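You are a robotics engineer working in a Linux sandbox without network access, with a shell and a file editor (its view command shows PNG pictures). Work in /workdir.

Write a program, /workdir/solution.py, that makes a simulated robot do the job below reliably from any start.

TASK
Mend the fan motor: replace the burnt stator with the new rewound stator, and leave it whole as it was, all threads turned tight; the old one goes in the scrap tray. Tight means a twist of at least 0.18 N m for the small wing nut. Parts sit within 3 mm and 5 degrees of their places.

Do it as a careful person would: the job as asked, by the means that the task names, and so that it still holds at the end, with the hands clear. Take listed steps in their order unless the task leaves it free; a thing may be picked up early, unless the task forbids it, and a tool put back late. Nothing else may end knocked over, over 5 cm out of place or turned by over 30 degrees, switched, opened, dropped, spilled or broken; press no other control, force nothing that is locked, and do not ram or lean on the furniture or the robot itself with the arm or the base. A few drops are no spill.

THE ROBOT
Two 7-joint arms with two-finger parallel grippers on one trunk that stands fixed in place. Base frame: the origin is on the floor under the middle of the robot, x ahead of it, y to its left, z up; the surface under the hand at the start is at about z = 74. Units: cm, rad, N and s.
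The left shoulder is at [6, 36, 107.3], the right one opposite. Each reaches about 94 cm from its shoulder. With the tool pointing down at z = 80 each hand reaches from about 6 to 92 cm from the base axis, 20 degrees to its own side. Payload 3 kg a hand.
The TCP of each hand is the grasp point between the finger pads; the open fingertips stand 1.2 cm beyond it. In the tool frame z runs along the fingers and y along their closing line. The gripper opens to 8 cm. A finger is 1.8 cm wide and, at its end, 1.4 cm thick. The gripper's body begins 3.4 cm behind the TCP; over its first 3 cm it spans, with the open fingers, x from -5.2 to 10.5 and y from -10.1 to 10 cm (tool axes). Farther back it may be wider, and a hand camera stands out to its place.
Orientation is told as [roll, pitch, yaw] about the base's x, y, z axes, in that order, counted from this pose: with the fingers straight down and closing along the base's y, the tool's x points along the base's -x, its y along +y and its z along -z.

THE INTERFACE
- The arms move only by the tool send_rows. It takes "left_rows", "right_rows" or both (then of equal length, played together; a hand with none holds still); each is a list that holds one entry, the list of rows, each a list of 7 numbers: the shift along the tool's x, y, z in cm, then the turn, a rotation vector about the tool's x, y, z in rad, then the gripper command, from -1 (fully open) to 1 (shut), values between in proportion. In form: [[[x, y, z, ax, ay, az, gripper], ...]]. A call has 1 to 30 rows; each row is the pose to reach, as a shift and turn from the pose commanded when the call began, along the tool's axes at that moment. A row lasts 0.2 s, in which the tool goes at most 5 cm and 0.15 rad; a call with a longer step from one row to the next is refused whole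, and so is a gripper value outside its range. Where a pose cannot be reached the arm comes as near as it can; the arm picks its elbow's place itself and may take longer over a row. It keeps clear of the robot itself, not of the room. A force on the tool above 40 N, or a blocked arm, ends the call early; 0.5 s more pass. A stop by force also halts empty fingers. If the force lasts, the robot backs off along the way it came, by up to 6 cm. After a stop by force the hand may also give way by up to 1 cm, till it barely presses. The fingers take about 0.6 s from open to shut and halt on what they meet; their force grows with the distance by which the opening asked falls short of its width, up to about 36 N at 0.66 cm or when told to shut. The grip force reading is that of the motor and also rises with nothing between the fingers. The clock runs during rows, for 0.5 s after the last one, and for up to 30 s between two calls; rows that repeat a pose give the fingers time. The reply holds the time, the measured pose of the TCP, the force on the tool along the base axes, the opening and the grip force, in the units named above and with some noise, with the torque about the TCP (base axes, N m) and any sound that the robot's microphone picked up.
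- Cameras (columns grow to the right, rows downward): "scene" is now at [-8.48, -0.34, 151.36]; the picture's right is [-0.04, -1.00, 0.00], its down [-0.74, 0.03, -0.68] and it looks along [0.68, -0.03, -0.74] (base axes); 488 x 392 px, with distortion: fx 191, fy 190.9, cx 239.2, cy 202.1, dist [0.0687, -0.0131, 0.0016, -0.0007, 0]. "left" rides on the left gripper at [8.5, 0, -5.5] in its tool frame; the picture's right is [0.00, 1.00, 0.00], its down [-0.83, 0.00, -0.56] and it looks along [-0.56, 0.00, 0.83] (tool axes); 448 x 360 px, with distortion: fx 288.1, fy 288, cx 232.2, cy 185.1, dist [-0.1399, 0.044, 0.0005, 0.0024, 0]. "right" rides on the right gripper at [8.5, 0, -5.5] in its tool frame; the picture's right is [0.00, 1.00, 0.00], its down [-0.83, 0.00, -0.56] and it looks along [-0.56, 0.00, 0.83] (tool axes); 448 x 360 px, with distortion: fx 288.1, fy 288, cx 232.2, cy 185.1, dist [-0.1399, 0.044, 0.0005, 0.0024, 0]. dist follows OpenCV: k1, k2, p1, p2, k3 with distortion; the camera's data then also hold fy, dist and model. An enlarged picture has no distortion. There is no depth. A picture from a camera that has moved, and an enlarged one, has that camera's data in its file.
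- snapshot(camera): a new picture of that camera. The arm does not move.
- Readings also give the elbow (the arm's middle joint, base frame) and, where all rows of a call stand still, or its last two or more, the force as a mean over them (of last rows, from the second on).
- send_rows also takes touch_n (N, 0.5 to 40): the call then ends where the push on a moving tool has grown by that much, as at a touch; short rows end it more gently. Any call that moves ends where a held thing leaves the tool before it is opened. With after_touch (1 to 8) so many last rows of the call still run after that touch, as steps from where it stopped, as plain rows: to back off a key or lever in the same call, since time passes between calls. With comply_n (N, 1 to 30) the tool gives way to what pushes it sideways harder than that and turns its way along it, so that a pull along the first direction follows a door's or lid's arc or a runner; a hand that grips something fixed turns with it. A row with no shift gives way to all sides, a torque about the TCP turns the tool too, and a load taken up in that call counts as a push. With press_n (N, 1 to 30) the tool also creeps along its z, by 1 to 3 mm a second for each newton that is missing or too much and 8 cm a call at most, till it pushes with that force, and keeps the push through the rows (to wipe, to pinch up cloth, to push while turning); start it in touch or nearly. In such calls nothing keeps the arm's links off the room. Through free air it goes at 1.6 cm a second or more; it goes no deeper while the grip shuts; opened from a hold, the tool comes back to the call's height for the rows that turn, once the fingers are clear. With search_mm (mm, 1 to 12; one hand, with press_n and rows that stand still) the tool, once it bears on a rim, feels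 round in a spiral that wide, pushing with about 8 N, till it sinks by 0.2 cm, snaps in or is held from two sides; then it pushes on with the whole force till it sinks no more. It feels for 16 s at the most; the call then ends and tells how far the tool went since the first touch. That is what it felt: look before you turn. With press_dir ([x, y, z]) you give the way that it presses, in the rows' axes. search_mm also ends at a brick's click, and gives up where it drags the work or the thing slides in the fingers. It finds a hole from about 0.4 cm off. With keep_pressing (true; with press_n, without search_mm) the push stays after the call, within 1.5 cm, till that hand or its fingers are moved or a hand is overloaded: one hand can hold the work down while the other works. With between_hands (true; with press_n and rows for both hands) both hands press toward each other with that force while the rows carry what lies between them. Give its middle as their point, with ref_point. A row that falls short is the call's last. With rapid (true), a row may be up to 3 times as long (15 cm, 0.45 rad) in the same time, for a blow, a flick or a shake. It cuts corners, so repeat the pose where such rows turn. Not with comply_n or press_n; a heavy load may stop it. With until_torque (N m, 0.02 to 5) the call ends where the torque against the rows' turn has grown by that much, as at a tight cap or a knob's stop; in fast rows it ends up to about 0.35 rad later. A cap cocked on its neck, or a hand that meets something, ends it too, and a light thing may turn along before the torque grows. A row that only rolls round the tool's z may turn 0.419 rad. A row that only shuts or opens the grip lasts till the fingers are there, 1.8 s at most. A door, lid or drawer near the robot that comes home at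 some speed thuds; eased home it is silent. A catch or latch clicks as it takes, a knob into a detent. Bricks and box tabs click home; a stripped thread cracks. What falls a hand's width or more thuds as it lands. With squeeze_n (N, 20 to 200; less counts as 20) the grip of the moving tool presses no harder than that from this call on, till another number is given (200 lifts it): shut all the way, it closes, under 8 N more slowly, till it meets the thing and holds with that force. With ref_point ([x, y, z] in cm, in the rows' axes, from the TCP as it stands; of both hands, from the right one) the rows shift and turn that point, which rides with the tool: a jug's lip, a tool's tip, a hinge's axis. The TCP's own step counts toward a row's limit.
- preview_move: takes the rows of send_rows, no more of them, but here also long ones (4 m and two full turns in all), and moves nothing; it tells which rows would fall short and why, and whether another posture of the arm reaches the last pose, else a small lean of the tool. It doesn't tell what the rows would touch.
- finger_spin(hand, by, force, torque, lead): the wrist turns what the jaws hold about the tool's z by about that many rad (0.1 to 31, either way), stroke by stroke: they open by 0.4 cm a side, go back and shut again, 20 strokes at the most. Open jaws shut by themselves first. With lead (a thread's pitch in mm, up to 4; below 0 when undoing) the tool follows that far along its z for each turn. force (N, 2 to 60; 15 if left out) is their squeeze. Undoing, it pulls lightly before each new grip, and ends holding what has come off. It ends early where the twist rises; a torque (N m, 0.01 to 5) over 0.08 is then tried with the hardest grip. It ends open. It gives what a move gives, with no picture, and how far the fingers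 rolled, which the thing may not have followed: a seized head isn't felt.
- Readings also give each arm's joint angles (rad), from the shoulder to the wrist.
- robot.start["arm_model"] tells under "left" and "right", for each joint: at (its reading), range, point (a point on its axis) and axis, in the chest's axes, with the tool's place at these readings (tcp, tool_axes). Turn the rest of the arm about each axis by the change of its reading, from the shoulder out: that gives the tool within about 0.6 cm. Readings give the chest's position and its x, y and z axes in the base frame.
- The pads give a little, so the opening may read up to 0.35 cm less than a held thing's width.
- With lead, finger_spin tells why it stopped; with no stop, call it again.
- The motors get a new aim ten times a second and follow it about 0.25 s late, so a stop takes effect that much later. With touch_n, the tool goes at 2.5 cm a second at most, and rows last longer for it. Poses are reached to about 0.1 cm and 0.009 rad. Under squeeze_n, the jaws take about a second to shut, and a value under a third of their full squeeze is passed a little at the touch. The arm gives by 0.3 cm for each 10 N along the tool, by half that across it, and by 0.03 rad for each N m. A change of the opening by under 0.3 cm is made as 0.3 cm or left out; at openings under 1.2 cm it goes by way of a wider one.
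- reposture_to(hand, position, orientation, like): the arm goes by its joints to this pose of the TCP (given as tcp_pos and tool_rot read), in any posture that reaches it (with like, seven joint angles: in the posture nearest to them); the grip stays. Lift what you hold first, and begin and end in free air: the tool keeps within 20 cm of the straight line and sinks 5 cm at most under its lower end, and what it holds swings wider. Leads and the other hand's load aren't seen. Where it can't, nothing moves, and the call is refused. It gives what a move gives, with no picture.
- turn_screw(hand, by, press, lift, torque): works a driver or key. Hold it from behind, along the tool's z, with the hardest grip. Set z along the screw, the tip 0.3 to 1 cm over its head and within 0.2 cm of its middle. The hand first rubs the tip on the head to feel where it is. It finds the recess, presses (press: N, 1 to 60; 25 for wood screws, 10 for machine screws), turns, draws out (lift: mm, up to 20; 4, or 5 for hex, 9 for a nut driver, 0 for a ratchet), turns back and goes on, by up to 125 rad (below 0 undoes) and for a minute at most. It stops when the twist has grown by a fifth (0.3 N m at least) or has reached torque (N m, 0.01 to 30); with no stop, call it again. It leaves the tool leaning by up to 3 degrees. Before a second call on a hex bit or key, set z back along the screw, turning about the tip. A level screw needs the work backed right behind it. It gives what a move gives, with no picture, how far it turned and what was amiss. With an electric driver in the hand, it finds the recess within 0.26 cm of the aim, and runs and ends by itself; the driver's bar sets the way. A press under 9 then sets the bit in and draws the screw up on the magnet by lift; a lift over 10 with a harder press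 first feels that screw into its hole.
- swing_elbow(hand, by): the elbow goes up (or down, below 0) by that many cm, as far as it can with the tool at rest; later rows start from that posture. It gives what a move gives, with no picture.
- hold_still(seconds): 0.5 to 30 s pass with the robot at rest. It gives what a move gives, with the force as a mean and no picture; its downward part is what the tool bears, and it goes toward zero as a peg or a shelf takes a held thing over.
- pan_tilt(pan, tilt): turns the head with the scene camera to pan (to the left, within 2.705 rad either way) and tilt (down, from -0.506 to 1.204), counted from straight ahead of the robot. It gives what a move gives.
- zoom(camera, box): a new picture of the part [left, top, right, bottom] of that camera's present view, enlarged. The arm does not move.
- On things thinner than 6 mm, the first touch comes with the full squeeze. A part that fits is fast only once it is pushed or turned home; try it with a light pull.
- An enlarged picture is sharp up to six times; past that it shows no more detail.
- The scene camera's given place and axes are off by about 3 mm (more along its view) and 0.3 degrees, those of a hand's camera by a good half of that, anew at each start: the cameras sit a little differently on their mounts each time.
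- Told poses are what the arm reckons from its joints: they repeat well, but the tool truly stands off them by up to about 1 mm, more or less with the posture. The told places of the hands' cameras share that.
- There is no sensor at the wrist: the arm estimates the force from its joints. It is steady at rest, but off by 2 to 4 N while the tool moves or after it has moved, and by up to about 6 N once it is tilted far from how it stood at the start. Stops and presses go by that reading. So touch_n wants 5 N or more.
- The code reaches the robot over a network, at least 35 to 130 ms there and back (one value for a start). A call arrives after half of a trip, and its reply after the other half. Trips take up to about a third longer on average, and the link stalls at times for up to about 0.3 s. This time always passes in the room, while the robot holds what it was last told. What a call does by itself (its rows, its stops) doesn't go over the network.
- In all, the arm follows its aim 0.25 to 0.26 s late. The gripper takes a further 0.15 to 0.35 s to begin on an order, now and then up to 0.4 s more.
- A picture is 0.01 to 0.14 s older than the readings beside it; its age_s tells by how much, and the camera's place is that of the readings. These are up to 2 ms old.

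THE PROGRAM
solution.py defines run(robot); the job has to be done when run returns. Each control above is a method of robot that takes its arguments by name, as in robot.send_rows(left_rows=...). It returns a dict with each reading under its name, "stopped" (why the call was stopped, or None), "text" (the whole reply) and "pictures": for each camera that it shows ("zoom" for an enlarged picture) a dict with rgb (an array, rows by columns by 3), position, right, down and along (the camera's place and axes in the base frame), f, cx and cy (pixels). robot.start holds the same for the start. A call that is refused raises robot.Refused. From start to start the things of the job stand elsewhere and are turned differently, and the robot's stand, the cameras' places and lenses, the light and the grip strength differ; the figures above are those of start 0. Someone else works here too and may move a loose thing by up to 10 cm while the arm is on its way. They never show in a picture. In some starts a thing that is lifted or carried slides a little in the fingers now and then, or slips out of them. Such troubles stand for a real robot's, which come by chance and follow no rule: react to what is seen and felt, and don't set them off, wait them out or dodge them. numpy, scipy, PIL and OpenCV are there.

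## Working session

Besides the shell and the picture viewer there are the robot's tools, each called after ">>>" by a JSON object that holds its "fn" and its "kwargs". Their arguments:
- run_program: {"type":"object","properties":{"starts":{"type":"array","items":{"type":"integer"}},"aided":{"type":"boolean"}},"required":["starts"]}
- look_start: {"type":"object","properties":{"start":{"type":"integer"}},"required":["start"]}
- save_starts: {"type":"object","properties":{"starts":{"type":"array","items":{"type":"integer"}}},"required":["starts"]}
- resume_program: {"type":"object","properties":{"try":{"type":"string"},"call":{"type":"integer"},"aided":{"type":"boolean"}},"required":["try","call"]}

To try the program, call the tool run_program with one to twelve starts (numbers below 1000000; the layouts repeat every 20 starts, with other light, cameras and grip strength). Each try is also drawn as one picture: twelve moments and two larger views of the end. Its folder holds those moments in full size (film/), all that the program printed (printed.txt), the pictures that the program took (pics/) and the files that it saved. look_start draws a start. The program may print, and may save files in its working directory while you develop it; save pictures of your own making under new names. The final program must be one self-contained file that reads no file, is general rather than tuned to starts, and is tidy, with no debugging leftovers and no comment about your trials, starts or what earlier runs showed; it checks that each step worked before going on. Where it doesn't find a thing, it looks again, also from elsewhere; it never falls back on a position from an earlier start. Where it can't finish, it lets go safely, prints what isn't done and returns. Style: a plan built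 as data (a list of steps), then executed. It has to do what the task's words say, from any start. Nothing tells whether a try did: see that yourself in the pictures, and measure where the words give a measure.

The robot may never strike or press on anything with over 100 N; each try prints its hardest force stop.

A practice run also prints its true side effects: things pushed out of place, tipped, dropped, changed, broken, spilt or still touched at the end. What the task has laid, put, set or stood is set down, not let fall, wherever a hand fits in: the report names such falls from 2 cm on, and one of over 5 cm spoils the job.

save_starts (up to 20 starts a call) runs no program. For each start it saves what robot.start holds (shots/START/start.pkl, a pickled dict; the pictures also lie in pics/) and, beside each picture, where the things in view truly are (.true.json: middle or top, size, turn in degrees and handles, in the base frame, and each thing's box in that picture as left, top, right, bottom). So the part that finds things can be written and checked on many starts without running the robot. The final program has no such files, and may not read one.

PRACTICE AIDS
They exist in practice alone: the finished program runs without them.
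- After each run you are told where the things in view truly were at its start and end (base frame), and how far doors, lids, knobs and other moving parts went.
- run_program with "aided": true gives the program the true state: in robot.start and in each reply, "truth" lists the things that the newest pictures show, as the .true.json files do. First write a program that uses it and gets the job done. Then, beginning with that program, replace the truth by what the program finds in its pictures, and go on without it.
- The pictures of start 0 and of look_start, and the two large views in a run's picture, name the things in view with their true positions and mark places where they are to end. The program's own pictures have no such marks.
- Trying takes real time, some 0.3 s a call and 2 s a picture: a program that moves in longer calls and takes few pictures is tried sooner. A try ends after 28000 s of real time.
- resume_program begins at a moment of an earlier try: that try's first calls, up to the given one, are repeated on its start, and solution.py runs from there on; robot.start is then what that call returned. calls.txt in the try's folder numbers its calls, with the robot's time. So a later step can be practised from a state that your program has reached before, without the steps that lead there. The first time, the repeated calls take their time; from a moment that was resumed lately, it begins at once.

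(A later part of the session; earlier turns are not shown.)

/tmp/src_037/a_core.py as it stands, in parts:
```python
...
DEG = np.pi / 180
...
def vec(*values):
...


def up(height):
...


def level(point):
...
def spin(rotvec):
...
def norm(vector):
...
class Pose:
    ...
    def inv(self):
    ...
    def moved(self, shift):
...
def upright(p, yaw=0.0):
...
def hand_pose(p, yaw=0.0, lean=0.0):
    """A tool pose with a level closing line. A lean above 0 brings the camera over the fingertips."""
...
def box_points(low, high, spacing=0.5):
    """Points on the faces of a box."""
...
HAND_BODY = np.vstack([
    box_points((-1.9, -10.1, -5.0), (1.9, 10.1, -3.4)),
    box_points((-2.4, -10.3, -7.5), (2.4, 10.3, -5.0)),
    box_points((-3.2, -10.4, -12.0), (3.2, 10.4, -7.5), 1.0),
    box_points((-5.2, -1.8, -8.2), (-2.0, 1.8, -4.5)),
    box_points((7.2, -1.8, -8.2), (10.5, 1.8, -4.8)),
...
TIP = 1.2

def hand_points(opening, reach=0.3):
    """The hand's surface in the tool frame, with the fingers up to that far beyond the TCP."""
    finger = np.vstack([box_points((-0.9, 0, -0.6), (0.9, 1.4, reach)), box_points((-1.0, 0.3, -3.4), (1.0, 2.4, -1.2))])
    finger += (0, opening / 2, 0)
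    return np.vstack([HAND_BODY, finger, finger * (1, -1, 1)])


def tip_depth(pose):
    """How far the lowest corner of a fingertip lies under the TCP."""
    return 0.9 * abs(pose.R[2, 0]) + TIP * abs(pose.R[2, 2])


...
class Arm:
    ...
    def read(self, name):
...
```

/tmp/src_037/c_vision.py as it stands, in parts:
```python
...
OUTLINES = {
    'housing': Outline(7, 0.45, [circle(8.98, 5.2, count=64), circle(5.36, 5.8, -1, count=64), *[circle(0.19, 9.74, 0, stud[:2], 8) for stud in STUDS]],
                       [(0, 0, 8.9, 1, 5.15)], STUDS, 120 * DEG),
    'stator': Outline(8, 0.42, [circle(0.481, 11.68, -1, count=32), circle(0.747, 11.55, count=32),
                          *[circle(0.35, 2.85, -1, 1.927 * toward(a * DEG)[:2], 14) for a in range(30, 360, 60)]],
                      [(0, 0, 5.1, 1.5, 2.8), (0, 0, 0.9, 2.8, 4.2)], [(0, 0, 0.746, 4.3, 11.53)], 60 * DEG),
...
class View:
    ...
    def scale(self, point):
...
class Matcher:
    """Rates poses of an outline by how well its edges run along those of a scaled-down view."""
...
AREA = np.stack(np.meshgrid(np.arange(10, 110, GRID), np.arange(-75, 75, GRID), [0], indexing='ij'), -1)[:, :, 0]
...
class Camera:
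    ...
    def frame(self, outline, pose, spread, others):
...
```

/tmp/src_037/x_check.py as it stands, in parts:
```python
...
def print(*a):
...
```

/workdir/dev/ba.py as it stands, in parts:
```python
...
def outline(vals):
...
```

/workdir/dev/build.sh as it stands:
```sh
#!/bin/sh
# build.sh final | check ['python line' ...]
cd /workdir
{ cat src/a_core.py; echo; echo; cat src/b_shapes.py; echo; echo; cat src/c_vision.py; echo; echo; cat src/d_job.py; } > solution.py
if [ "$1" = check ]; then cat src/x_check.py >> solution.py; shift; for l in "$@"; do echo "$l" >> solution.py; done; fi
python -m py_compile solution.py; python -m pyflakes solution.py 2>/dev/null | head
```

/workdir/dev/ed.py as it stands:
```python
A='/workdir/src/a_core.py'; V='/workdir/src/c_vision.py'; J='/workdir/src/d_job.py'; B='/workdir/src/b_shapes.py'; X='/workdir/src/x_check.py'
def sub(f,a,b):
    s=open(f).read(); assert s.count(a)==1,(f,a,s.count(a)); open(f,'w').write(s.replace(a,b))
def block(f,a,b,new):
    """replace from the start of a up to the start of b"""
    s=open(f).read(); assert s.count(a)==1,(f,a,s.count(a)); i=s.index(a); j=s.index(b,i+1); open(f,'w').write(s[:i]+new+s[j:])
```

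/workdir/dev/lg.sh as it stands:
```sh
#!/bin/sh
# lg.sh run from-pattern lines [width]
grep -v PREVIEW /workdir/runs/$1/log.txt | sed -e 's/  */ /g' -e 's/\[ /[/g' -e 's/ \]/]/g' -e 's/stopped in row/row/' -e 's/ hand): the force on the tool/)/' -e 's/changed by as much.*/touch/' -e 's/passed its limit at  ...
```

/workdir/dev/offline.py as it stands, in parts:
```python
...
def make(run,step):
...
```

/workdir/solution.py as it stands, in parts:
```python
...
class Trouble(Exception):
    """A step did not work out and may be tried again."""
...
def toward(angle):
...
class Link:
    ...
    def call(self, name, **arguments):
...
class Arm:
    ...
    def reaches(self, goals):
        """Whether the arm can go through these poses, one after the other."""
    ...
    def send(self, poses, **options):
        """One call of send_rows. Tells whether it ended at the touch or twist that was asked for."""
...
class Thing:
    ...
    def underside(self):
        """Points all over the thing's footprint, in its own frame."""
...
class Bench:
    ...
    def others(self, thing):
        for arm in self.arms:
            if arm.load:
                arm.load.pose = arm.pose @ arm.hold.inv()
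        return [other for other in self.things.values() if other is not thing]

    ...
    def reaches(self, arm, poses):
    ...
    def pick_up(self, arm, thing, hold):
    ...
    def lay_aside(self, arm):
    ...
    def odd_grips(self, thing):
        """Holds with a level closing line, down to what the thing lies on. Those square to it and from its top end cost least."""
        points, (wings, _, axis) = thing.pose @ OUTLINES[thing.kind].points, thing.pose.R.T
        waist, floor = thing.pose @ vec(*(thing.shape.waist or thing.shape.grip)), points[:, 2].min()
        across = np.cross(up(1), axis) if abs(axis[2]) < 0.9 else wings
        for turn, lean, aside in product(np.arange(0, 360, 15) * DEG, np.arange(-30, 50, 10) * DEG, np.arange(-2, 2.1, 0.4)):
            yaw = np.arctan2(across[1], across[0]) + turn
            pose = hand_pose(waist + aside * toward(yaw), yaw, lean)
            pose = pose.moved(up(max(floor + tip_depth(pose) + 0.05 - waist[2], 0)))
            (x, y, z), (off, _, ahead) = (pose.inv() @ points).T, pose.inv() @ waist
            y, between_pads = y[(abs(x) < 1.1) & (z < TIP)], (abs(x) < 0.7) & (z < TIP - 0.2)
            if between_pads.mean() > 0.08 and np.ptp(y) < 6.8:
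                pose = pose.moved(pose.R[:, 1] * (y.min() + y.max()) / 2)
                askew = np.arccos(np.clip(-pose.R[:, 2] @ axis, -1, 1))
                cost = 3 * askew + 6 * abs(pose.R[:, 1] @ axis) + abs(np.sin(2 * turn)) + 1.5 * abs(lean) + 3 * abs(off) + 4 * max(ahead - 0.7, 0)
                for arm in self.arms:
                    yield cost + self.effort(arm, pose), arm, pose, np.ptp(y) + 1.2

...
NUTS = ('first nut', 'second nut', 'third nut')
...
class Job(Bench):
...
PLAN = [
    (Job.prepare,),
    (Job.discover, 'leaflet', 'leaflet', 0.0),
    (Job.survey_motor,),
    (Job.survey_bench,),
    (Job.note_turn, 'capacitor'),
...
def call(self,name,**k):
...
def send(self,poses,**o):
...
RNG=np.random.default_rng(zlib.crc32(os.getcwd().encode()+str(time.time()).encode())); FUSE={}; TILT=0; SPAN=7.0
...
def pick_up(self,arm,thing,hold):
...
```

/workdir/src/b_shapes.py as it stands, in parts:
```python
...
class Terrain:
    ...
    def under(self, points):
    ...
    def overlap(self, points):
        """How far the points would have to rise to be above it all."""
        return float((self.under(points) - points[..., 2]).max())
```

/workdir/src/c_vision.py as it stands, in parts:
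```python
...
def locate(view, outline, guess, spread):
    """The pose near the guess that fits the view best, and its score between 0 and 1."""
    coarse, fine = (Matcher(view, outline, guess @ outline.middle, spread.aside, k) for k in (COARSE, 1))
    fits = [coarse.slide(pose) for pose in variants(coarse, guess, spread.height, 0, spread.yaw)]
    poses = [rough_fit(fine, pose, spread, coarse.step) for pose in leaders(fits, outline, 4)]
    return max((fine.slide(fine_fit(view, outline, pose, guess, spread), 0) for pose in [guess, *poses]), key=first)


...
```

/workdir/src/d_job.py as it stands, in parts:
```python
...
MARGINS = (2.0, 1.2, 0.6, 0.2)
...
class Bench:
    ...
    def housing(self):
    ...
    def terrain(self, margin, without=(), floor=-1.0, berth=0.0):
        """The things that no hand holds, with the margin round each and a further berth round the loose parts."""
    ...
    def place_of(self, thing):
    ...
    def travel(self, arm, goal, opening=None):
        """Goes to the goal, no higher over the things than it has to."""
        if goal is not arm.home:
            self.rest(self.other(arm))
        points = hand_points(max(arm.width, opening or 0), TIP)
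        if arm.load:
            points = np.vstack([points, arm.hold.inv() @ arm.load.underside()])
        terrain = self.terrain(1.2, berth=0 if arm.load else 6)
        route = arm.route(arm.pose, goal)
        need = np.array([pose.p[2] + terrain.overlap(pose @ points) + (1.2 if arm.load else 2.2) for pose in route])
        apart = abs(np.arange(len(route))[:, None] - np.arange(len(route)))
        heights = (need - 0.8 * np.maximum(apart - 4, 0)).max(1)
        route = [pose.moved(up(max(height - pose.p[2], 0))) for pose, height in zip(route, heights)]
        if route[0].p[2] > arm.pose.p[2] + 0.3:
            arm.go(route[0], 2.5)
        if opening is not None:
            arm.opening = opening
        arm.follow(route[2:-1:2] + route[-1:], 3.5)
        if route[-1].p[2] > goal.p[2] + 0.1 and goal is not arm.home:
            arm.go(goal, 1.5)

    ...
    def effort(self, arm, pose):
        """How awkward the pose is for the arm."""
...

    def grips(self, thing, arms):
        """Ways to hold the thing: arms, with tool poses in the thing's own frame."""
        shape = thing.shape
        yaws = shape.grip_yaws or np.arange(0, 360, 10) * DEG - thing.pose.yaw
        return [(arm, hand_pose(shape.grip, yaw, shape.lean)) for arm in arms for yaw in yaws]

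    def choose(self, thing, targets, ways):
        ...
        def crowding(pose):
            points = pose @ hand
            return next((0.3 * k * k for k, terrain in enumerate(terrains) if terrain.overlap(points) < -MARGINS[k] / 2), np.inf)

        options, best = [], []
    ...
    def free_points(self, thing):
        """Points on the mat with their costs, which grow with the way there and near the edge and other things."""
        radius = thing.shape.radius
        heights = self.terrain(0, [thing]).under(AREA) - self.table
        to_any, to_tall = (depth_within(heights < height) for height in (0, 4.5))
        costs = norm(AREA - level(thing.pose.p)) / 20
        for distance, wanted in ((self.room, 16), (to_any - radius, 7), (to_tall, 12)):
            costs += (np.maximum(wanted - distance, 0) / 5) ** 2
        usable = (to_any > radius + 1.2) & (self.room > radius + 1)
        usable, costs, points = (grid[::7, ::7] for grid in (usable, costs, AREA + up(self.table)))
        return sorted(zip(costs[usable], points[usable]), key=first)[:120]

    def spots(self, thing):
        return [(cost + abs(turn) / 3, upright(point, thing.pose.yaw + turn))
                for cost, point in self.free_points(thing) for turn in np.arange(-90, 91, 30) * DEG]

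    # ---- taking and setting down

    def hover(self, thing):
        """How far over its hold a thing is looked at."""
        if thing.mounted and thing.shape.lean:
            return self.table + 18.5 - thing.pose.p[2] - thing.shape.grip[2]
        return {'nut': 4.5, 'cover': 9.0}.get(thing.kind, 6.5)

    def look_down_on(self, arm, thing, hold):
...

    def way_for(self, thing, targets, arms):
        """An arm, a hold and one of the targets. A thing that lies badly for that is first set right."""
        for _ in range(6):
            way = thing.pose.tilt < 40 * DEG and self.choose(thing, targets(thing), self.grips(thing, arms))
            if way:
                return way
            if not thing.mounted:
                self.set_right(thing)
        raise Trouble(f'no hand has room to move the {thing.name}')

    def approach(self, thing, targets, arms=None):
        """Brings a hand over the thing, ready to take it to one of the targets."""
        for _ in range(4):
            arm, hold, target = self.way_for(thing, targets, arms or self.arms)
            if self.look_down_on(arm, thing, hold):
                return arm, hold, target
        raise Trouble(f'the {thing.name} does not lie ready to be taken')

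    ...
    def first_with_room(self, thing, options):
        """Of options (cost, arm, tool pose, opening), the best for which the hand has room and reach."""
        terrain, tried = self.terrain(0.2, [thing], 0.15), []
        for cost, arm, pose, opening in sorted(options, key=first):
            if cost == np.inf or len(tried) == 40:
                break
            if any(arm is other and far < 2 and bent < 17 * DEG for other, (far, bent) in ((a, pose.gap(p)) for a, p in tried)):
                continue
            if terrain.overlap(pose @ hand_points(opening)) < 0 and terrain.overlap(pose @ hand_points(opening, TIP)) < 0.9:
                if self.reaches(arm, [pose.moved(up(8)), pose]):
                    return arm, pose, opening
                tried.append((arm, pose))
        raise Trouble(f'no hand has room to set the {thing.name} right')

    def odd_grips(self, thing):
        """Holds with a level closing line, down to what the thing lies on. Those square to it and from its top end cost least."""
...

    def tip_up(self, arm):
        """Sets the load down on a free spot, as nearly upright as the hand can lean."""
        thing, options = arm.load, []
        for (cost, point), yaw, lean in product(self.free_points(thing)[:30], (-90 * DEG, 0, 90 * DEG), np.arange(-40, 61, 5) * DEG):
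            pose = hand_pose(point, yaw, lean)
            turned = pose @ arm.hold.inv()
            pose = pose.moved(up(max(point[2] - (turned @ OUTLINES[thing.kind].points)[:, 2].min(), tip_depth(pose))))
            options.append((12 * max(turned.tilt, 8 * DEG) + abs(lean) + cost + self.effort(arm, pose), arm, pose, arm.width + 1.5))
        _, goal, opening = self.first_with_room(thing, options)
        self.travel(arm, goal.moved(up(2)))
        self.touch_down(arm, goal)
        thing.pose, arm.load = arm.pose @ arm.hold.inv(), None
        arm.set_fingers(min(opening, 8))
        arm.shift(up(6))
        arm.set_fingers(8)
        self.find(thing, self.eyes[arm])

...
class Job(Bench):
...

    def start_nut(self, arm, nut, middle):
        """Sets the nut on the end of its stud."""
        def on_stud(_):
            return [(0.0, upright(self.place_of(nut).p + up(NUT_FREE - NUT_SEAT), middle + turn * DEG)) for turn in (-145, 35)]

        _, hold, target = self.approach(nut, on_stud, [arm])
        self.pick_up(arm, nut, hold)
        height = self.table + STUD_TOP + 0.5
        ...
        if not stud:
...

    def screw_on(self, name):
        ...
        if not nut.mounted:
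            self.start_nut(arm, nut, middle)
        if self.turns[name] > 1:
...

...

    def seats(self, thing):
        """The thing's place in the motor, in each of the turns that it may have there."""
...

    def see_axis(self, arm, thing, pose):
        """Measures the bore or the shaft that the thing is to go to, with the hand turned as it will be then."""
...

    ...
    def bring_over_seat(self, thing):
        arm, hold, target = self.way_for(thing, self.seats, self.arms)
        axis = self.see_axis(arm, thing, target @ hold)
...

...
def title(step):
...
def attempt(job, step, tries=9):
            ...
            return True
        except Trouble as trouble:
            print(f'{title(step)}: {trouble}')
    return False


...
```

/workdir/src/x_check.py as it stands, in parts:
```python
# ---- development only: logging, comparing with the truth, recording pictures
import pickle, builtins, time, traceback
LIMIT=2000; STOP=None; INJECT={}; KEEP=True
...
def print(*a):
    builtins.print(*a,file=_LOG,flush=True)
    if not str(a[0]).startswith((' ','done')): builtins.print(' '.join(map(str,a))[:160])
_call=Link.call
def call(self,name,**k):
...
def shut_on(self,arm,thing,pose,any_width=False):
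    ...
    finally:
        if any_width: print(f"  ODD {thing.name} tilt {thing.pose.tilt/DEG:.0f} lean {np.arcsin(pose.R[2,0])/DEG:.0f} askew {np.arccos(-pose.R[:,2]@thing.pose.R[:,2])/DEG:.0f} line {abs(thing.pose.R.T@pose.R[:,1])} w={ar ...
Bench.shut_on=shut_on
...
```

```bash
cd /workdir && ls runs/038_start56 | head -20; awk '$0~/ 1[3-6][0-9]\.[0-9]/' runs/038_start56/calls.txt | cut -c1-220 | head -30; echo; dev/lg.sh 038_start52 'done: 26' 40 330 | grep -v ' cover ok'
```

```text
calls.txt
film
film.png
log.txt
looks.pkl
pics
printed.txt
solution.py
states.pkl
113 131.5 s send_rows
114 131.5 s zoom
115 131.7 s zoom
116 134.1 s send_rows
117 135.1 s send_rows
118 136.0 s send_rows
119 137.0 s send_rows
120 138.2 s send_rows
121 138.9 s send_rows
122 139.7 s send_rows
123 140.4 s send_rows
124 142.0 s send_rows
125 143.8 s send_rows
126 145.5 s send_rows
127 147.1 s send_rows
128 151.7 s send_rows
129 153.5 s send_rows
130 154.2 s send_rows
131 155.0 s send_rows
132 155.9 s send_rows
133 156.6 s send_rows
134 158.5 s send_rows
135 159.7 s send_rows
136 160.7 s send_rows
137 161.7 s send_rows
138 161.7 s preview_move
139 162.5 s send_rows
140 166.3 s send_rows
141 166.3 s zoom
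142 166.4 s zoom

done: 26 screw on third nut t=1098.9 calls=784
 #201 1105.0 r nut ok 0.56 p=[49.45 -7.18 82.52] yaw 115 tilt 0.1 d=[0.01 -0. 0.03] w=4.56 ERR [0.05 0.02 0.02] yaw -0.4 tt 0
 WRENCH third nut -0.12 91:0.02 98:-0.05 106:-0.01 114:-0.06 108:0.01 103:-0.10 97:-0.09 91:0.06 85:-0.01 80:0.08 74:0.13 68:0.25 63:0.27 57:0.29 51:0.49
done: 27 tighten third nut t=1128.8 calls=808
 #203 1132.9 r nut ok 0.59 p=[61.57 -0.41 82.54] yaw 70 tilt 0.0 d=[-0.01 -0.03 0.05] w=4.63 ERR [-0.03 -0.01 0.04] yaw 0.9 tt 0
 WRENCH first nut -0.1 46:-0.15 53:-0.09 62:0.11 70:0.02 64:0.02 58:0.10 52:0.11 46:0.20 40:0.00 34:0.09 28:-0.02 22:0.08 17:0.14 11:0.15 5:0.33 -1:0.36
done: 28 tighten first nut t=1159.4 calls=838
 HOME right [0.04 -0.63 -0.16 2.74 -0.11 1.02 -0.03]
 #205 1170.4 l nut ok 0.56 p=[49.64 6.64 82.46] yaw 14 tilt 0.1 d=[-0.01 -0.07 -0.03] w=4.62 ERR [0.04 -0.06 -0.04] yaw 0.1 tt 0
 WRENCH second nut -0.09 -10:-0.10 -2:-0.09 6:-0.03 14:-0.19 8:0.04 2:0.03 -4:0.05 -9:-0.02 -16:0.01 -22:-0.11 -27:-0.09 -33:-0.01 -39:0.02 -44:0.11 -50:0.32 -57:0.18
tighten second nut: the left arm fell short by 1.2 cm and 1 degrees
 #207 1200.0 l nut ok 0.62 p=[49.54 6.82 82.46] yaw -47 tilt 0.0 d=[0.32 0.11 -0.01] w=4.59 ERR [-0.06 0.02 -0.04] yaw 0.5 tt 0
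 WRENCH second nut -0.13 -71:-0.04 -64:0.00 -55:-0.05 -48:0.04 -53:0.08 -58:0.39 -65:0.33 -70:0.47
done: 29 tighten second nut t=1215.8 calls=883
 #209 1220.4 l nut ok 0.52 p=[49.59 6.85 82.51] yaw -59 tilt 0.1 d=[-0.02 0.02 0.04] w=4.53 ERR [-0.01 0.05 0.01] yaw -0.3 tt 0
 WRENCH second nut -0.16 -83:-0.04 -75:-0.02 -67:-0.03 -59:-0.08 -65:-0.08 -70:0.37 -76:0.39 -82:0.52
done: 30 tighten second nut t=1235.7 calls=900
 HOME left [0.41 -0.71 -0.52 2.73 -0.37 1.07 0.19]
 #211 1246.9 r nut ok 0.56 p=[61.23 -0.79 82.49] yaw 7 tilt 0.1 d=[0.03 -0.11 0.02] w=4.58 ERR [0.03 0.01 -0.01] yaw 0.5 tt 0
 WRENCH first nut -0.1 -16:-0.12 -9:-0.08 -0:-0.16 7:-0.07 2:0.03 -4:0.48
done: 31 tighten first nut t=1263.1 calls=920
 #213 1269.7 r nut ok 0.68 p=[48.83 -6.95 82.51] yaw 58 tilt 0.1 d=[0.01 -0.07 0.04] w=4.53 ERR [0.03 -0.05 0.01] yaw 0.4 tt 0
 WRENCH third nut -0.14 35:-0.12 42:-0.09 51:0.00 59:-0.09 53:-0.06 48:0.30 42:0.50
done: 32 tighten third nut t=1286.3 calls=938
 HOME right [-0.32 -0.63 0.19 2.74 0.14 1.02 -0.22]
 choose capacitor left yaw -89 -> [0. 0. 84.18] yaw -123 0.0s
 #215 1297.1 l shaft ok 0.80 p=[53.25 -0.27 77.05] yaw -3 tilt 0.0 d=[0.06 -0.07 0.07] w=4.54 ERR [0.05 0.03 0.08] yaw 0.0 tt 0
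 choose capacitor left yaw -89 -> [0. 0. 84.18] yaw -123 0.0s
 #216 1302.4 l capacitor ok 0.77 p=[43.59 37.09 73.92] yaw -89 tilt 1.0 d=[-0.01 0.07 0.11] w=4.54 ERR [0.01 -0.03 -0.05] yaw 0.5 tt 0
 #217 1305.2 l capacitor ok 0.70 p=[43.6 37.06 73.87] yaw -89 tilt 1.3 d=[0.01 -0.03 -0.05] w=4.54 ERR [0.02 -0.06 -0.1] yaw 0.6 tt 0
 #218 1311.3 l capacitor ok 0.71 p=[43.58 37.04 76.88] yaw -90 tilt 2.1 d=[0. -0.02 0.06] w=2.68 ERR [-0.01 -0.08 -0.05] yaw 0.5 tt 0
 #219 1320.5 l capacitor ok 0.69 p=[53.33 -0.28 89.15] yaw -124 tilt 1.9 d=[0.02 -0.01 0.] w=2.68 ERR [-0.02 -0.11 -0.05] yaw 0.3 tt 0
```

```bash
cd /workdir && dev/lg.sh 038_start55 '^' 2000 200 | grep -B6 -A3 LIMIT; echo ----; dev/lg.sh 038_start53 'done: 17' 22 200; echo ----;  dev/lg.sh 038_start52 'done: 16' 16 200
```

```text
 #129 623.2 r bearing ok 0.79 p=[58.46 0.31 84.68] yaw 62 tilt 0.3 d=[0. 0.05 0.1] w=3.35 ERR [0.06 0.01 0.03] yaw 0.0 tt 2
 SLIDE Fp=[-2.4 -2.6 12.9] zp=86.09 hold=1.41 w=3.35
 #130 624.7 r bearing ok 0.77 p=[58.43 0.28 83.23] yaw 62 tilt 0.2 d=[0. -0. -0.06] w=3.35 ERR [0.03 -0.02 -0.02] yaw 0.0 tt 2
 SLIDE Fp=[-4.1 -1.8 12.7] zp=84.71 hold=1.48 w=3.35
 #131 626.2 r bearing ok 0.78 p=[58.42 0.26 81.82] yaw 62 tilt 0.2 d=[-0. -0. -0.01] w=3.35 ERR [0.02 -0.04 -0.03] yaw 0.0 tt 2
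 SLIDE Fp=[-2.1 -2. 13.1] zp=83.31 hold=1.49 w=3.35
 627.9 r touch_n=14.9 p=[58.41 0.28 82.42] yaw=-89.2 F=[-2.5 -2. -0.3] w=3.35 row 4 (right) LIMIT 40 N
 #132 627.9 r bearing ok 0.78 p=[58.41 0.25 81.19] yaw 62 tilt 0.2 d=[-0. -0.03 0.26] w=3.35 ERR [0.01 -0.05 -0.03] yaw 0.0 tt 0
 SLIDE Fp=[-2.5 -2. -0.3] zp=82.42 hold=1.23 w=3.35
 #133 630.6 r bearing ok 0.80 p=[58.37 0.22 81.25] yaw 62 tilt 0.2 d=[-0.04 -0.03 0.06] w=5.22 ERR [-0.03 -0.08 0.02] yaw 0.0 tt 0
----
done: 17 push on bearing t=680.5 calls=507
 choose thrust ring right yaw -120 -> [0. 0. 82.29] yaw -90 0.2s
 #169 681.9 r housing ok 0.83 p=[53.53 -0.03 74.16] yaw 0 tilt 0.1 d=[0.01 -0. 0.17] w=5.22 ERR [0.03 -0.13 0.16] yaw -0.5 tt 0
 #170 681.9 r shaft ok 0.70 p=[53.5 -0.01 77.12] yaw 0 tilt 0.0 d=[-0.03 0.03 0.13] w=5.22 ERR [0.1 -0.11 0.14] yaw 0.0 tt 0
 choose thrust ring right yaw -120 -> [0. 0. 82.29] yaw -90 0.2s
 #171 688.4 r ring ok 0.87 p=[43.62 -35.79 73.92] yaw -29 tilt 0.8 d=[-0.01 0.02 -0.] w=4.84 ERR [-0.08 -0.09 -0.05] yaw 0.0 tt 0
 #172 691.0 r ring NONE 0.25 p=[41.5 -36.3 73.93] yaw -29 tilt 0.2 d=[-2.12 -0.51 0.01] w=4.84
fit thrust ring: the thrust ring is no longer under the hand
 choose thrust ring right yaw -120 -> [0. 0. 82.29] yaw -90 0.1s
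 #173 699.2 r housing ok 0.80 p=[53.5 -0.02 74.11] yaw 1 tilt 0.0 d=[-0.03 0.01 0.12] w=6.32 ERR [0. -0.12 0.11] yaw -0.4 tt 0
 #174 699.2 r shaft ok 0.67 p=[53.48 -0.02 77.11] yaw 1 tilt 0.0 d=[-0.02 0. 0.12] w=6.32 ERR [0.08 -0.12 0.14] yaw 0.0 tt 0
 choose thrust ring right yaw -120 -> [0. 0. 82.29] yaw -90 0.1s
 #175 705.4 r ring NONE 0.01 p=[44.18 -35.48 73.91] yaw -29 tilt 0.0 d=[0.56 0.31 -0.02] w=4.84
 #177 705.4 r spot ring ok 0.86 p=[47.44 -28.8 73.94] yaw 0 tilt 1.9 d=[0.64 0.6 -0.04] w=4.84 ERR [-0.06 -0. -0.03] yaw 0.0 tt 0
 FOUND thrust ring rel=[-6.06 -28.78 -0.04] r=29.4 tilt 0 mounted False
 choose thrust ring right yaw 150 -> [0. 0. 82.29] yaw -89 0.1s
 #178 724.1 r ring ok 0.86 p=[47.48 -28.82 73.9] yaw 0 tilt 1.0 d=[0.05 -0.01 -0.04] w=4.84 ERR [-0.02 -0.02 -0.08] yaw 0.0 tt 0
 #179 726.6 r ring ok 0.86 p=[47.45 -28.81 73.82] yaw 0 tilt 0.8 d=[-0.03 0.01 -0.08] w=4.84 ERR [-0.05 -0.01 -0.16] yaw 0.0 tt 0
 728.1 r touch_n=12 p=[47.51 -28.77 77.45] yaw=149.9 F=[-1.2 1.4 0.2] w=4.84 row 4 (right) touch
fit thrust ring: the fingers met something at the thrust ring
 choose thrust ring right yaw 150 -> [0. 0. 82.29] yaw -89 0.2s
 #180 746.3 r housing ok 0.83 p=[53.48 -0.03 74.12] yaw 1 tilt 0.1 d=[-0.02 -0.01 0.13] w=6.32 ERR [-0.02 -0.13 0.12] yaw -0.4 tt 0
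----
done: 16 fit rewound stator t=628.3 calls=436
 choose bearing left yaw 90 -> [0. 0. 81.18] yaw 90 0.2s
 #129 636.7 l housing ok 0.73 p=[53.55 -0.3 74.] yaw 1 tilt 0.1 d=[0.04 -0.05 0.02] w=4.0 ERR [0.05 0. -0.] yaw 0.1 tt 0
 #130 636.7 l shaft ok 0.73 p=[53.5 -0.31 77.11] yaw 1 tilt 0.0 d=[-0.05 -0.01 0.13] w=4.0 ERR [-0. -0.01 0.14] yaw 0.0 tt 0
 choose bearing left yaw 90 -> [0. 0. 81.18] yaw 90 0.2s
 #131 643.7 l bearing ok 0.90 p=[74.39 36.95 73.93] yaw 1 tilt 0.1 d=[-0.01 -0.04 -0.05] w=5.21 ERR [-0.01 -0.05 -0.05] yaw 0.0 tt 0
 #132 646.3 l bearing ok 0.91 p=[74.43 36.98 73.96] yaw 1 tilt 0.5 d=[0.04 0.03 0.03] w=5.21 ERR [0.03 -0.02 -0.02] yaw 0.0 tt 0
 #133 653.6 l bearing ok 0.88 p=[74.45 36.96 76.99] yaw 1 tilt 3.5 d=[0.02 -0. -0.01] w=3.31 ERR [-0.05 0.06 -0.08] yaw 0.0 tt 0
 SOUND 656.4 []
 656.4 l [] p=[70.24 29.28 90.23] yaw=90.2 F=[-0.4 3.5 -1.5] w=0.0 row 5 (left hand): the held thing left the tool; the commanded pose is now the 
push on bearing: the bearing slipped in the fingers
 #135 661.4 l spot bearing ok 0.91 p=[71.7 31.08 73.95] yaw 0 tilt 9.7 d=[-0.3 0.08 -0.03] w=8.0 ERR [-0.03 0.04 -0.03] yaw 0.0 tt 0
 FOUND bearing rel=[18.15 31.37 -0.03] r=36.2 tilt 10 mounted False
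 choose bearing left yaw 69 -> [0. 0. 81.18] yaw 86 0.1s
 #136 667.3 l housing ok 0.74 p=[53.52 -0.29 74.] yaw 1 tilt 0.2 d=[-0.03 0. 0.02] w=8.0 ERR [0.02 0.01 0.] yaw -0.0 tt 0
 #137 667.3 l shaft ok 0.72 p=[53.49 -0.3 77.1] yaw 1 tilt 0.0 d=[-0.02 -0.01 0.12] w=8.0 ERR [-0.01 -0. 0.12] yaw 0.0 tt 0
```

```bash
cd /workdir && cat > /tmp/e1.py <<'E'
exec(open('/workdir/dev/ed.py').read())
block(A,'def hand_points(opening, reach=0.3):','def tip_depth','''def hand_points(opening):
    """The hand's surface in the tool frame."""
    finger = np.vstack([box_points((-0.9, 0, -0.6), (0.9, 1.4, TIP), 0.46), box_points((-1.0, 0.3, -3.4), (1.0, 2.4, -1.2))])
    finger += (0, opening / 2, 0)
    return np.vstack([HAND_BODY, finger, finger * (1, -1, 1)])


''')
sub(B,'''        return float((self.under(points) - points[..., 2]).max())
''','''        return float((self.under(points) - points[..., 2]).max())

    def clearance(self, pose, hand):
        """How far the hand is above it all. The ends of its fingers may touch what a thing lies on."""
        return -self.overlap(pose @ hand + np.maximum(hand[:, 2:] - 0.3, 0) * up(1))
''')
sub(J,'hand_points(max(arm.width, opening or 0), TIP)','hand_points(max(arm.width, opening or 0))')
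sub(J,'''            points = pose @ hand
            return next((0.3 * k * k for k, terrain in enumerate(terrains) if terrain.overlap(points) < -MARGINS[k] / 2), np.inf)
''','''            return next((0.3 * k * k for k, terrain in enumerate(terrains) if terrain.clearance(pose, hand) > MARGINS[k] / 2), np.inf)
''')
sub(J,'if terrain.overlap(pose @ hand_points(opening)) < 0 and terrain.overlap(pose @ hand_points(opening, TIP)) < 0.9:','if terrain.clearance(pose, hand_points(opening)) > 0:')
sub(J,'''    def grips(self, thing, arms):''','''    def grips(self, thing):''')
sub(J,'for arm in arms for yaw in yaws]','for arm in self.arms for yaw in yaws]')
sub(J,'def way_for(self, thing, targets, arms):','def way_for(self, thing, targets):')
sub(J,'self.grips(thing, arms))','self.grips(thing))')
sub(J,'def approach(self, thing, targets, arms=None):','def approach(self, thing, targets):')
sub(J,'self.way_for(thing, targets, arms or self.arms)','self.way_for(thing, targets)')
sub(J,'self.way_for(thing, self.seats, self.arms)','self.way_for(thing, self.seats)')
sub(J,'def start_nut(self, arm, nut, middle):','def start_nut(self, nut, middle):')
sub(J,'_, hold, target = self.approach(nut, on_stud, [arm])','arm, hold, target = self.approach(nut, on_stud)')
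sub(J,'self.start_nut(arm, nut, middle)','self.start_nut(nut, middle)')
sub(J,'''"""Points on the mat with their costs, which grow with the way there and near the edge and other things."""''','''"""Points on the mat with their costs, which grow with the way from the motor and near the edge and other things."""''')
sub(J,'costs = norm(AREA - level(thing.pose.p)) / 20','costs = norm(AREA - level(self.place_of(thing).p)) / 20')
block(J,'    def tip_up(self, arm):','        _, goal, opening = self.first_with_room','''    def tip_up(self, arm):
        """Sets the load down as nearly upright as the hand can lean, on a free spot from which it can go to its seat."""
        thing, options = arm.load, []
        onward = [(hand, hold) for hand, hold in self.grips(thing)[::1 if thing.shape.grip_yaws else 3]
                  if any(self.effort(hand, seat @ hold) < np.inf for _, seat in self.seats(thing))]
        for (cost, point), yaw in product(self.free_points(thing)[:90:3], np.arange(-135, 136, 45) * DEG):
            poses = [hand_pose(point, yaw, lean * DEG) for lean in range(-40, 61, 5)]
            lying = [pose @ arm.hold.inv() for pose in poses]
            standing = upright(point, min(lying, key=lambda pose: pose.tilt).yaw)
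            cost += min([9, *(self.effort(hand, standing @ hold) for hand, hold in onward)])
            for pose, turned in zip(poses, lying):
                pose = pose.moved(up(max(point[2] - (turned @ OUTLINES[thing.kind].points)[:, 2].min(), tip_depth(pose))))
                options.append((cost + 12 * max(turned.tilt, 8 * DEG) + abs(pose.R[2, 0]) + self.effort(arm, pose), arm, pose, arm.width + 1.5))
''')
s=open(J).read()
i=s.index('    def seats(self, thing):'); j=s.index('    def see_axis')
seats=s[i:j]; s=s[:i]+s[j:]
k=s.index('    # ---- taking and setting down'); s=s[:k]+seats+s[k:]
open(J,'w').write(s)
sub(V,'''    coarse, fine = (Matcher(''','''    if not 0 < view.scale(guess @ outline.middle) < view.f / 3:
        return 0.0, guess
    coarse, fine = (Matcher(''')
sub(J,'''        except Trouble as trouble:
            print(f'{title(step)}: {trouble}')''','''        except (Trouble, ValueError, IndexError, cv2.error) as trouble:
            print(f'{title(step)}: {trouble}')''')
sub(X,"np.arccos(-pose.R[:,2]@thing.pose.R[:,2])","np.arccos(np.clip(-pose.R[:,2]@thing.pose.R[:,2],-1,1))")
sub(X,"    builtins.print(*a,file=_LOG,flush=True)\n","    builtins.print(*a,file=_LOG,flush=True)\n    if sys.exc_info()[0] not in (None,Trouble): builtins.print(' EXCEPTION',traceback.format_exc(),file=_LOG,flush=True); builtins.print('EXCEPTION')\n")
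sub(X,"import pickle, builtins, time, traceback","import pickle, builtins, time, traceback, sys")
E
python /tmp/e1.py; dev/build.sh check; python /tmp/t3.py | grep -c NO; cat > /tmp/t4.py <<'E'
exec(open('/workdir/dev/offline.py').read())
import time
job=make('038_start55',25); C=job.housing.pose.p
class Stop(Exception): pass
def travel(arm,goal,opening=None): print(arm.side,goal.p-C,round(goal.yaw/DEG),round(np.arcsin(goal.R[2,0])/DEG),'thing yaw',round((goal@arm.hold.inv()).yaw/DEG),'tilt',round((goal@arm.hold.inv()).tilt/DEG)); raise Stop
job.travel=travel
for name,tilt in (('first nut',0),('first nut',118),('capacitor',0),('capacitor',90),('capacitor',-90)):
  for yaw in (0,150):
    th=job.things[name]; R=spin(up(yaw*DEG))@spin((tilt*DEG,0,0)); th.pose=Pose(vec(68,-16,74)-up((OUTLINES[th.kind].points@R[2]).min()),R); keep=th.pose
    a,p,o=job.first_with_room(th,job.odd_grips(th)); a.load,a.hold=th,th.pose.inv()@p; t0=time.time(); print(name,tilt,yaw,end=' ')
    try: job.tip_up(a)
    except Stop: pass
    a.load=None
  th.pose=Pose((20,50,74))
print(time.time()-t0)
E
python /tmp/t4.py
```

```text
8
first nut 0 0 right [ -9.15 -30.5    3.25] 0 0 thing yaw 0 tilt 0
first nut 0 150 right [ -9.15 -30.5    3.25] 45 0 thing yaw 135 tilt 0
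first nut 118 0 right [-11.95  19.9    3.64] -90 50 thing yaw 180 tilt 68
first nut 118 150 right [ -9.15 -30.5    3.49] 45 -30 thing yaw 135 tilt 88
capacitor 0 0 right [-11.95  19.9    5.8 ] 0 0 thing yaw 0 tilt 0
capacitor 0 150 right [-11.95  19.9    5.8 ] -45 0 thing yaw 45 tilt 0
capacitor 90 0 right [-11.95  19.9    6.35] -45 -40 thing yaw 45 tilt 30
capacitor 90 150 right [-11.95  19.9    6.08] -45 -40 thing yaw 45 tilt 56
capacitor -90 0 right [-11.95  19.9    5.98] 45 -40 thing yaw -45 tilt 50
capacitor -90 150 left [-11.95  19.9    6.35] 45 -40 thing yaw -45 tilt 30
0.2512524127960205
```

```bash
cd /workdir && cat > /tmp/e1.py <<'E'
exec(open('/workdir/dev/ed.py').read())
sub(J,'''Those square to it and from its top end cost least."""''','''Those cost least in which it can best be stood up."""''')
block(J,'                askew = np.arccos(','                for arm in self.arms:\n                    yield','''                top = pose.R.T @ axis
                lean_back = np.clip(np.arctan2(top[0], -top[2]), -30 * DEG, 50 * DEG)
                tilt_left = np.arccos(np.clip(top @ (np.sin(lean_back), 0, -np.cos(lean_back)), -1, np.cos(15 * DEG)))
                cost = 10 * tilt_left + 2 * abs(lean) + 6 * abs(top[1]) + abs(np.sin(2 * turn)) + 3 * abs(off) + 3 * max(ahead - 0.7, 0)
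''')
E
python /tmp/e1.py; dev/build.sh check; python /tmp/t4.py; cat > dev/drop_small.py <<'E'
def drop(job,name,lo=5,hi=12.5,height=11.5):
    thing=job.things[name]
    if LAST['dropped']:
        arm,hold,_=job.approach(thing,job.seats); job.pick_up(arm,thing,hold); return job.lay_aside(arm)
    arm,hold,_=job.approach(thing,job.seats); job.pick_up(arm,thing,hold)
    for _ in range(30):
        az,r,way=RNG.uniform(0,6.283),RNG.uniform(lo,hi),RNG.choice([-1,1])
        pose=Pose(job.housing.pose.p+(r-way*2)*toward(az)+up(height),thing.pose.R)@arm.hold
        pts=np.vstack([hand_points(8),arm.hold.inv()@thing.underside()]); T=job.terrain(1.0)
        lift=max(0,*(T.overlap(pose.moved(way*k*toward(az))@pts)+0.8 for k in (0,2,4,6)))
        pose=pose.moved(up(lift))
        if lift<6 and job.effort(arm,pose)<np.inf and job.reaches(arm,[pose,pose.moved(way*6*toward(az))]): break
    job.travel(arm,pose); LAST['dropped']=True
    rows=arm.rows([pose.moved(way*k*toward(az)) for k in (1.5,3,4.5,6,6,6)])
    for row in rows[f'{arm.side}_rows'][0]: row[6]=1-min(arm.load_width+1.2,8)/4
    job.link.call('send_rows',**rows); print(f' INJECTED {name} az {az/DEG:.0f} r {r:.1f} way {way} z {height+lift:.1f}')
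    arm.send([arm.pose]*5)
    raise Trouble('not dropped')
E
cat dev/drop_small.py >> solution.py; cat >> solution.py <<'E'
STEPS=PLAN[:6]+[(Job.slacken,NUTS[1]),(Job.unscrew,NUTS[1])]+[(drop,NUTS[1]),(drop,NUTS[1]),(drop,'capacitor')]*2+[(drop,NUTS[1])]
LIMIT=1500
E
python -m py_compile solution.py
```

```text
first nut 0 0 right [ -9.15 -30.5    3.25] 0 0 thing yaw 0 tilt 0
first nut 0 150 right [ -9.15 -30.5    3.25] 45 0 thing yaw 135 tilt 0
first nut 118 0 right [-11.95  19.9    3.72] -90 50 thing yaw -180 tilt 58
first nut 118 150 right [-11.95  19.9    3.7 ] -90 50 thing yaw -167 tilt 60
capacitor 0 0 right [-11.95  19.9    5.8 ] 0 0 thing yaw 0 tilt 0
capacitor 0 150 right [-11.95  19.9    5.8 ] -45 0 thing yaw 45 tilt 0
capacitor 90 0 right [-11.95  19.9    6.54] -45 45 thing yaw -135 tilt 35
capacitor 90 150 right [-11.95  19.9    6.08] -45 -40 thing yaw 45 tilt 56
capacitor -90 0 right [-11.95  19.9    4.55] -90 50 thing yaw 0 tilt 20
capacitor -90 150 right [-11.95  19.9    6.65] -90 50 thing yaw 0 tilt 30
0.2297980785369873
```

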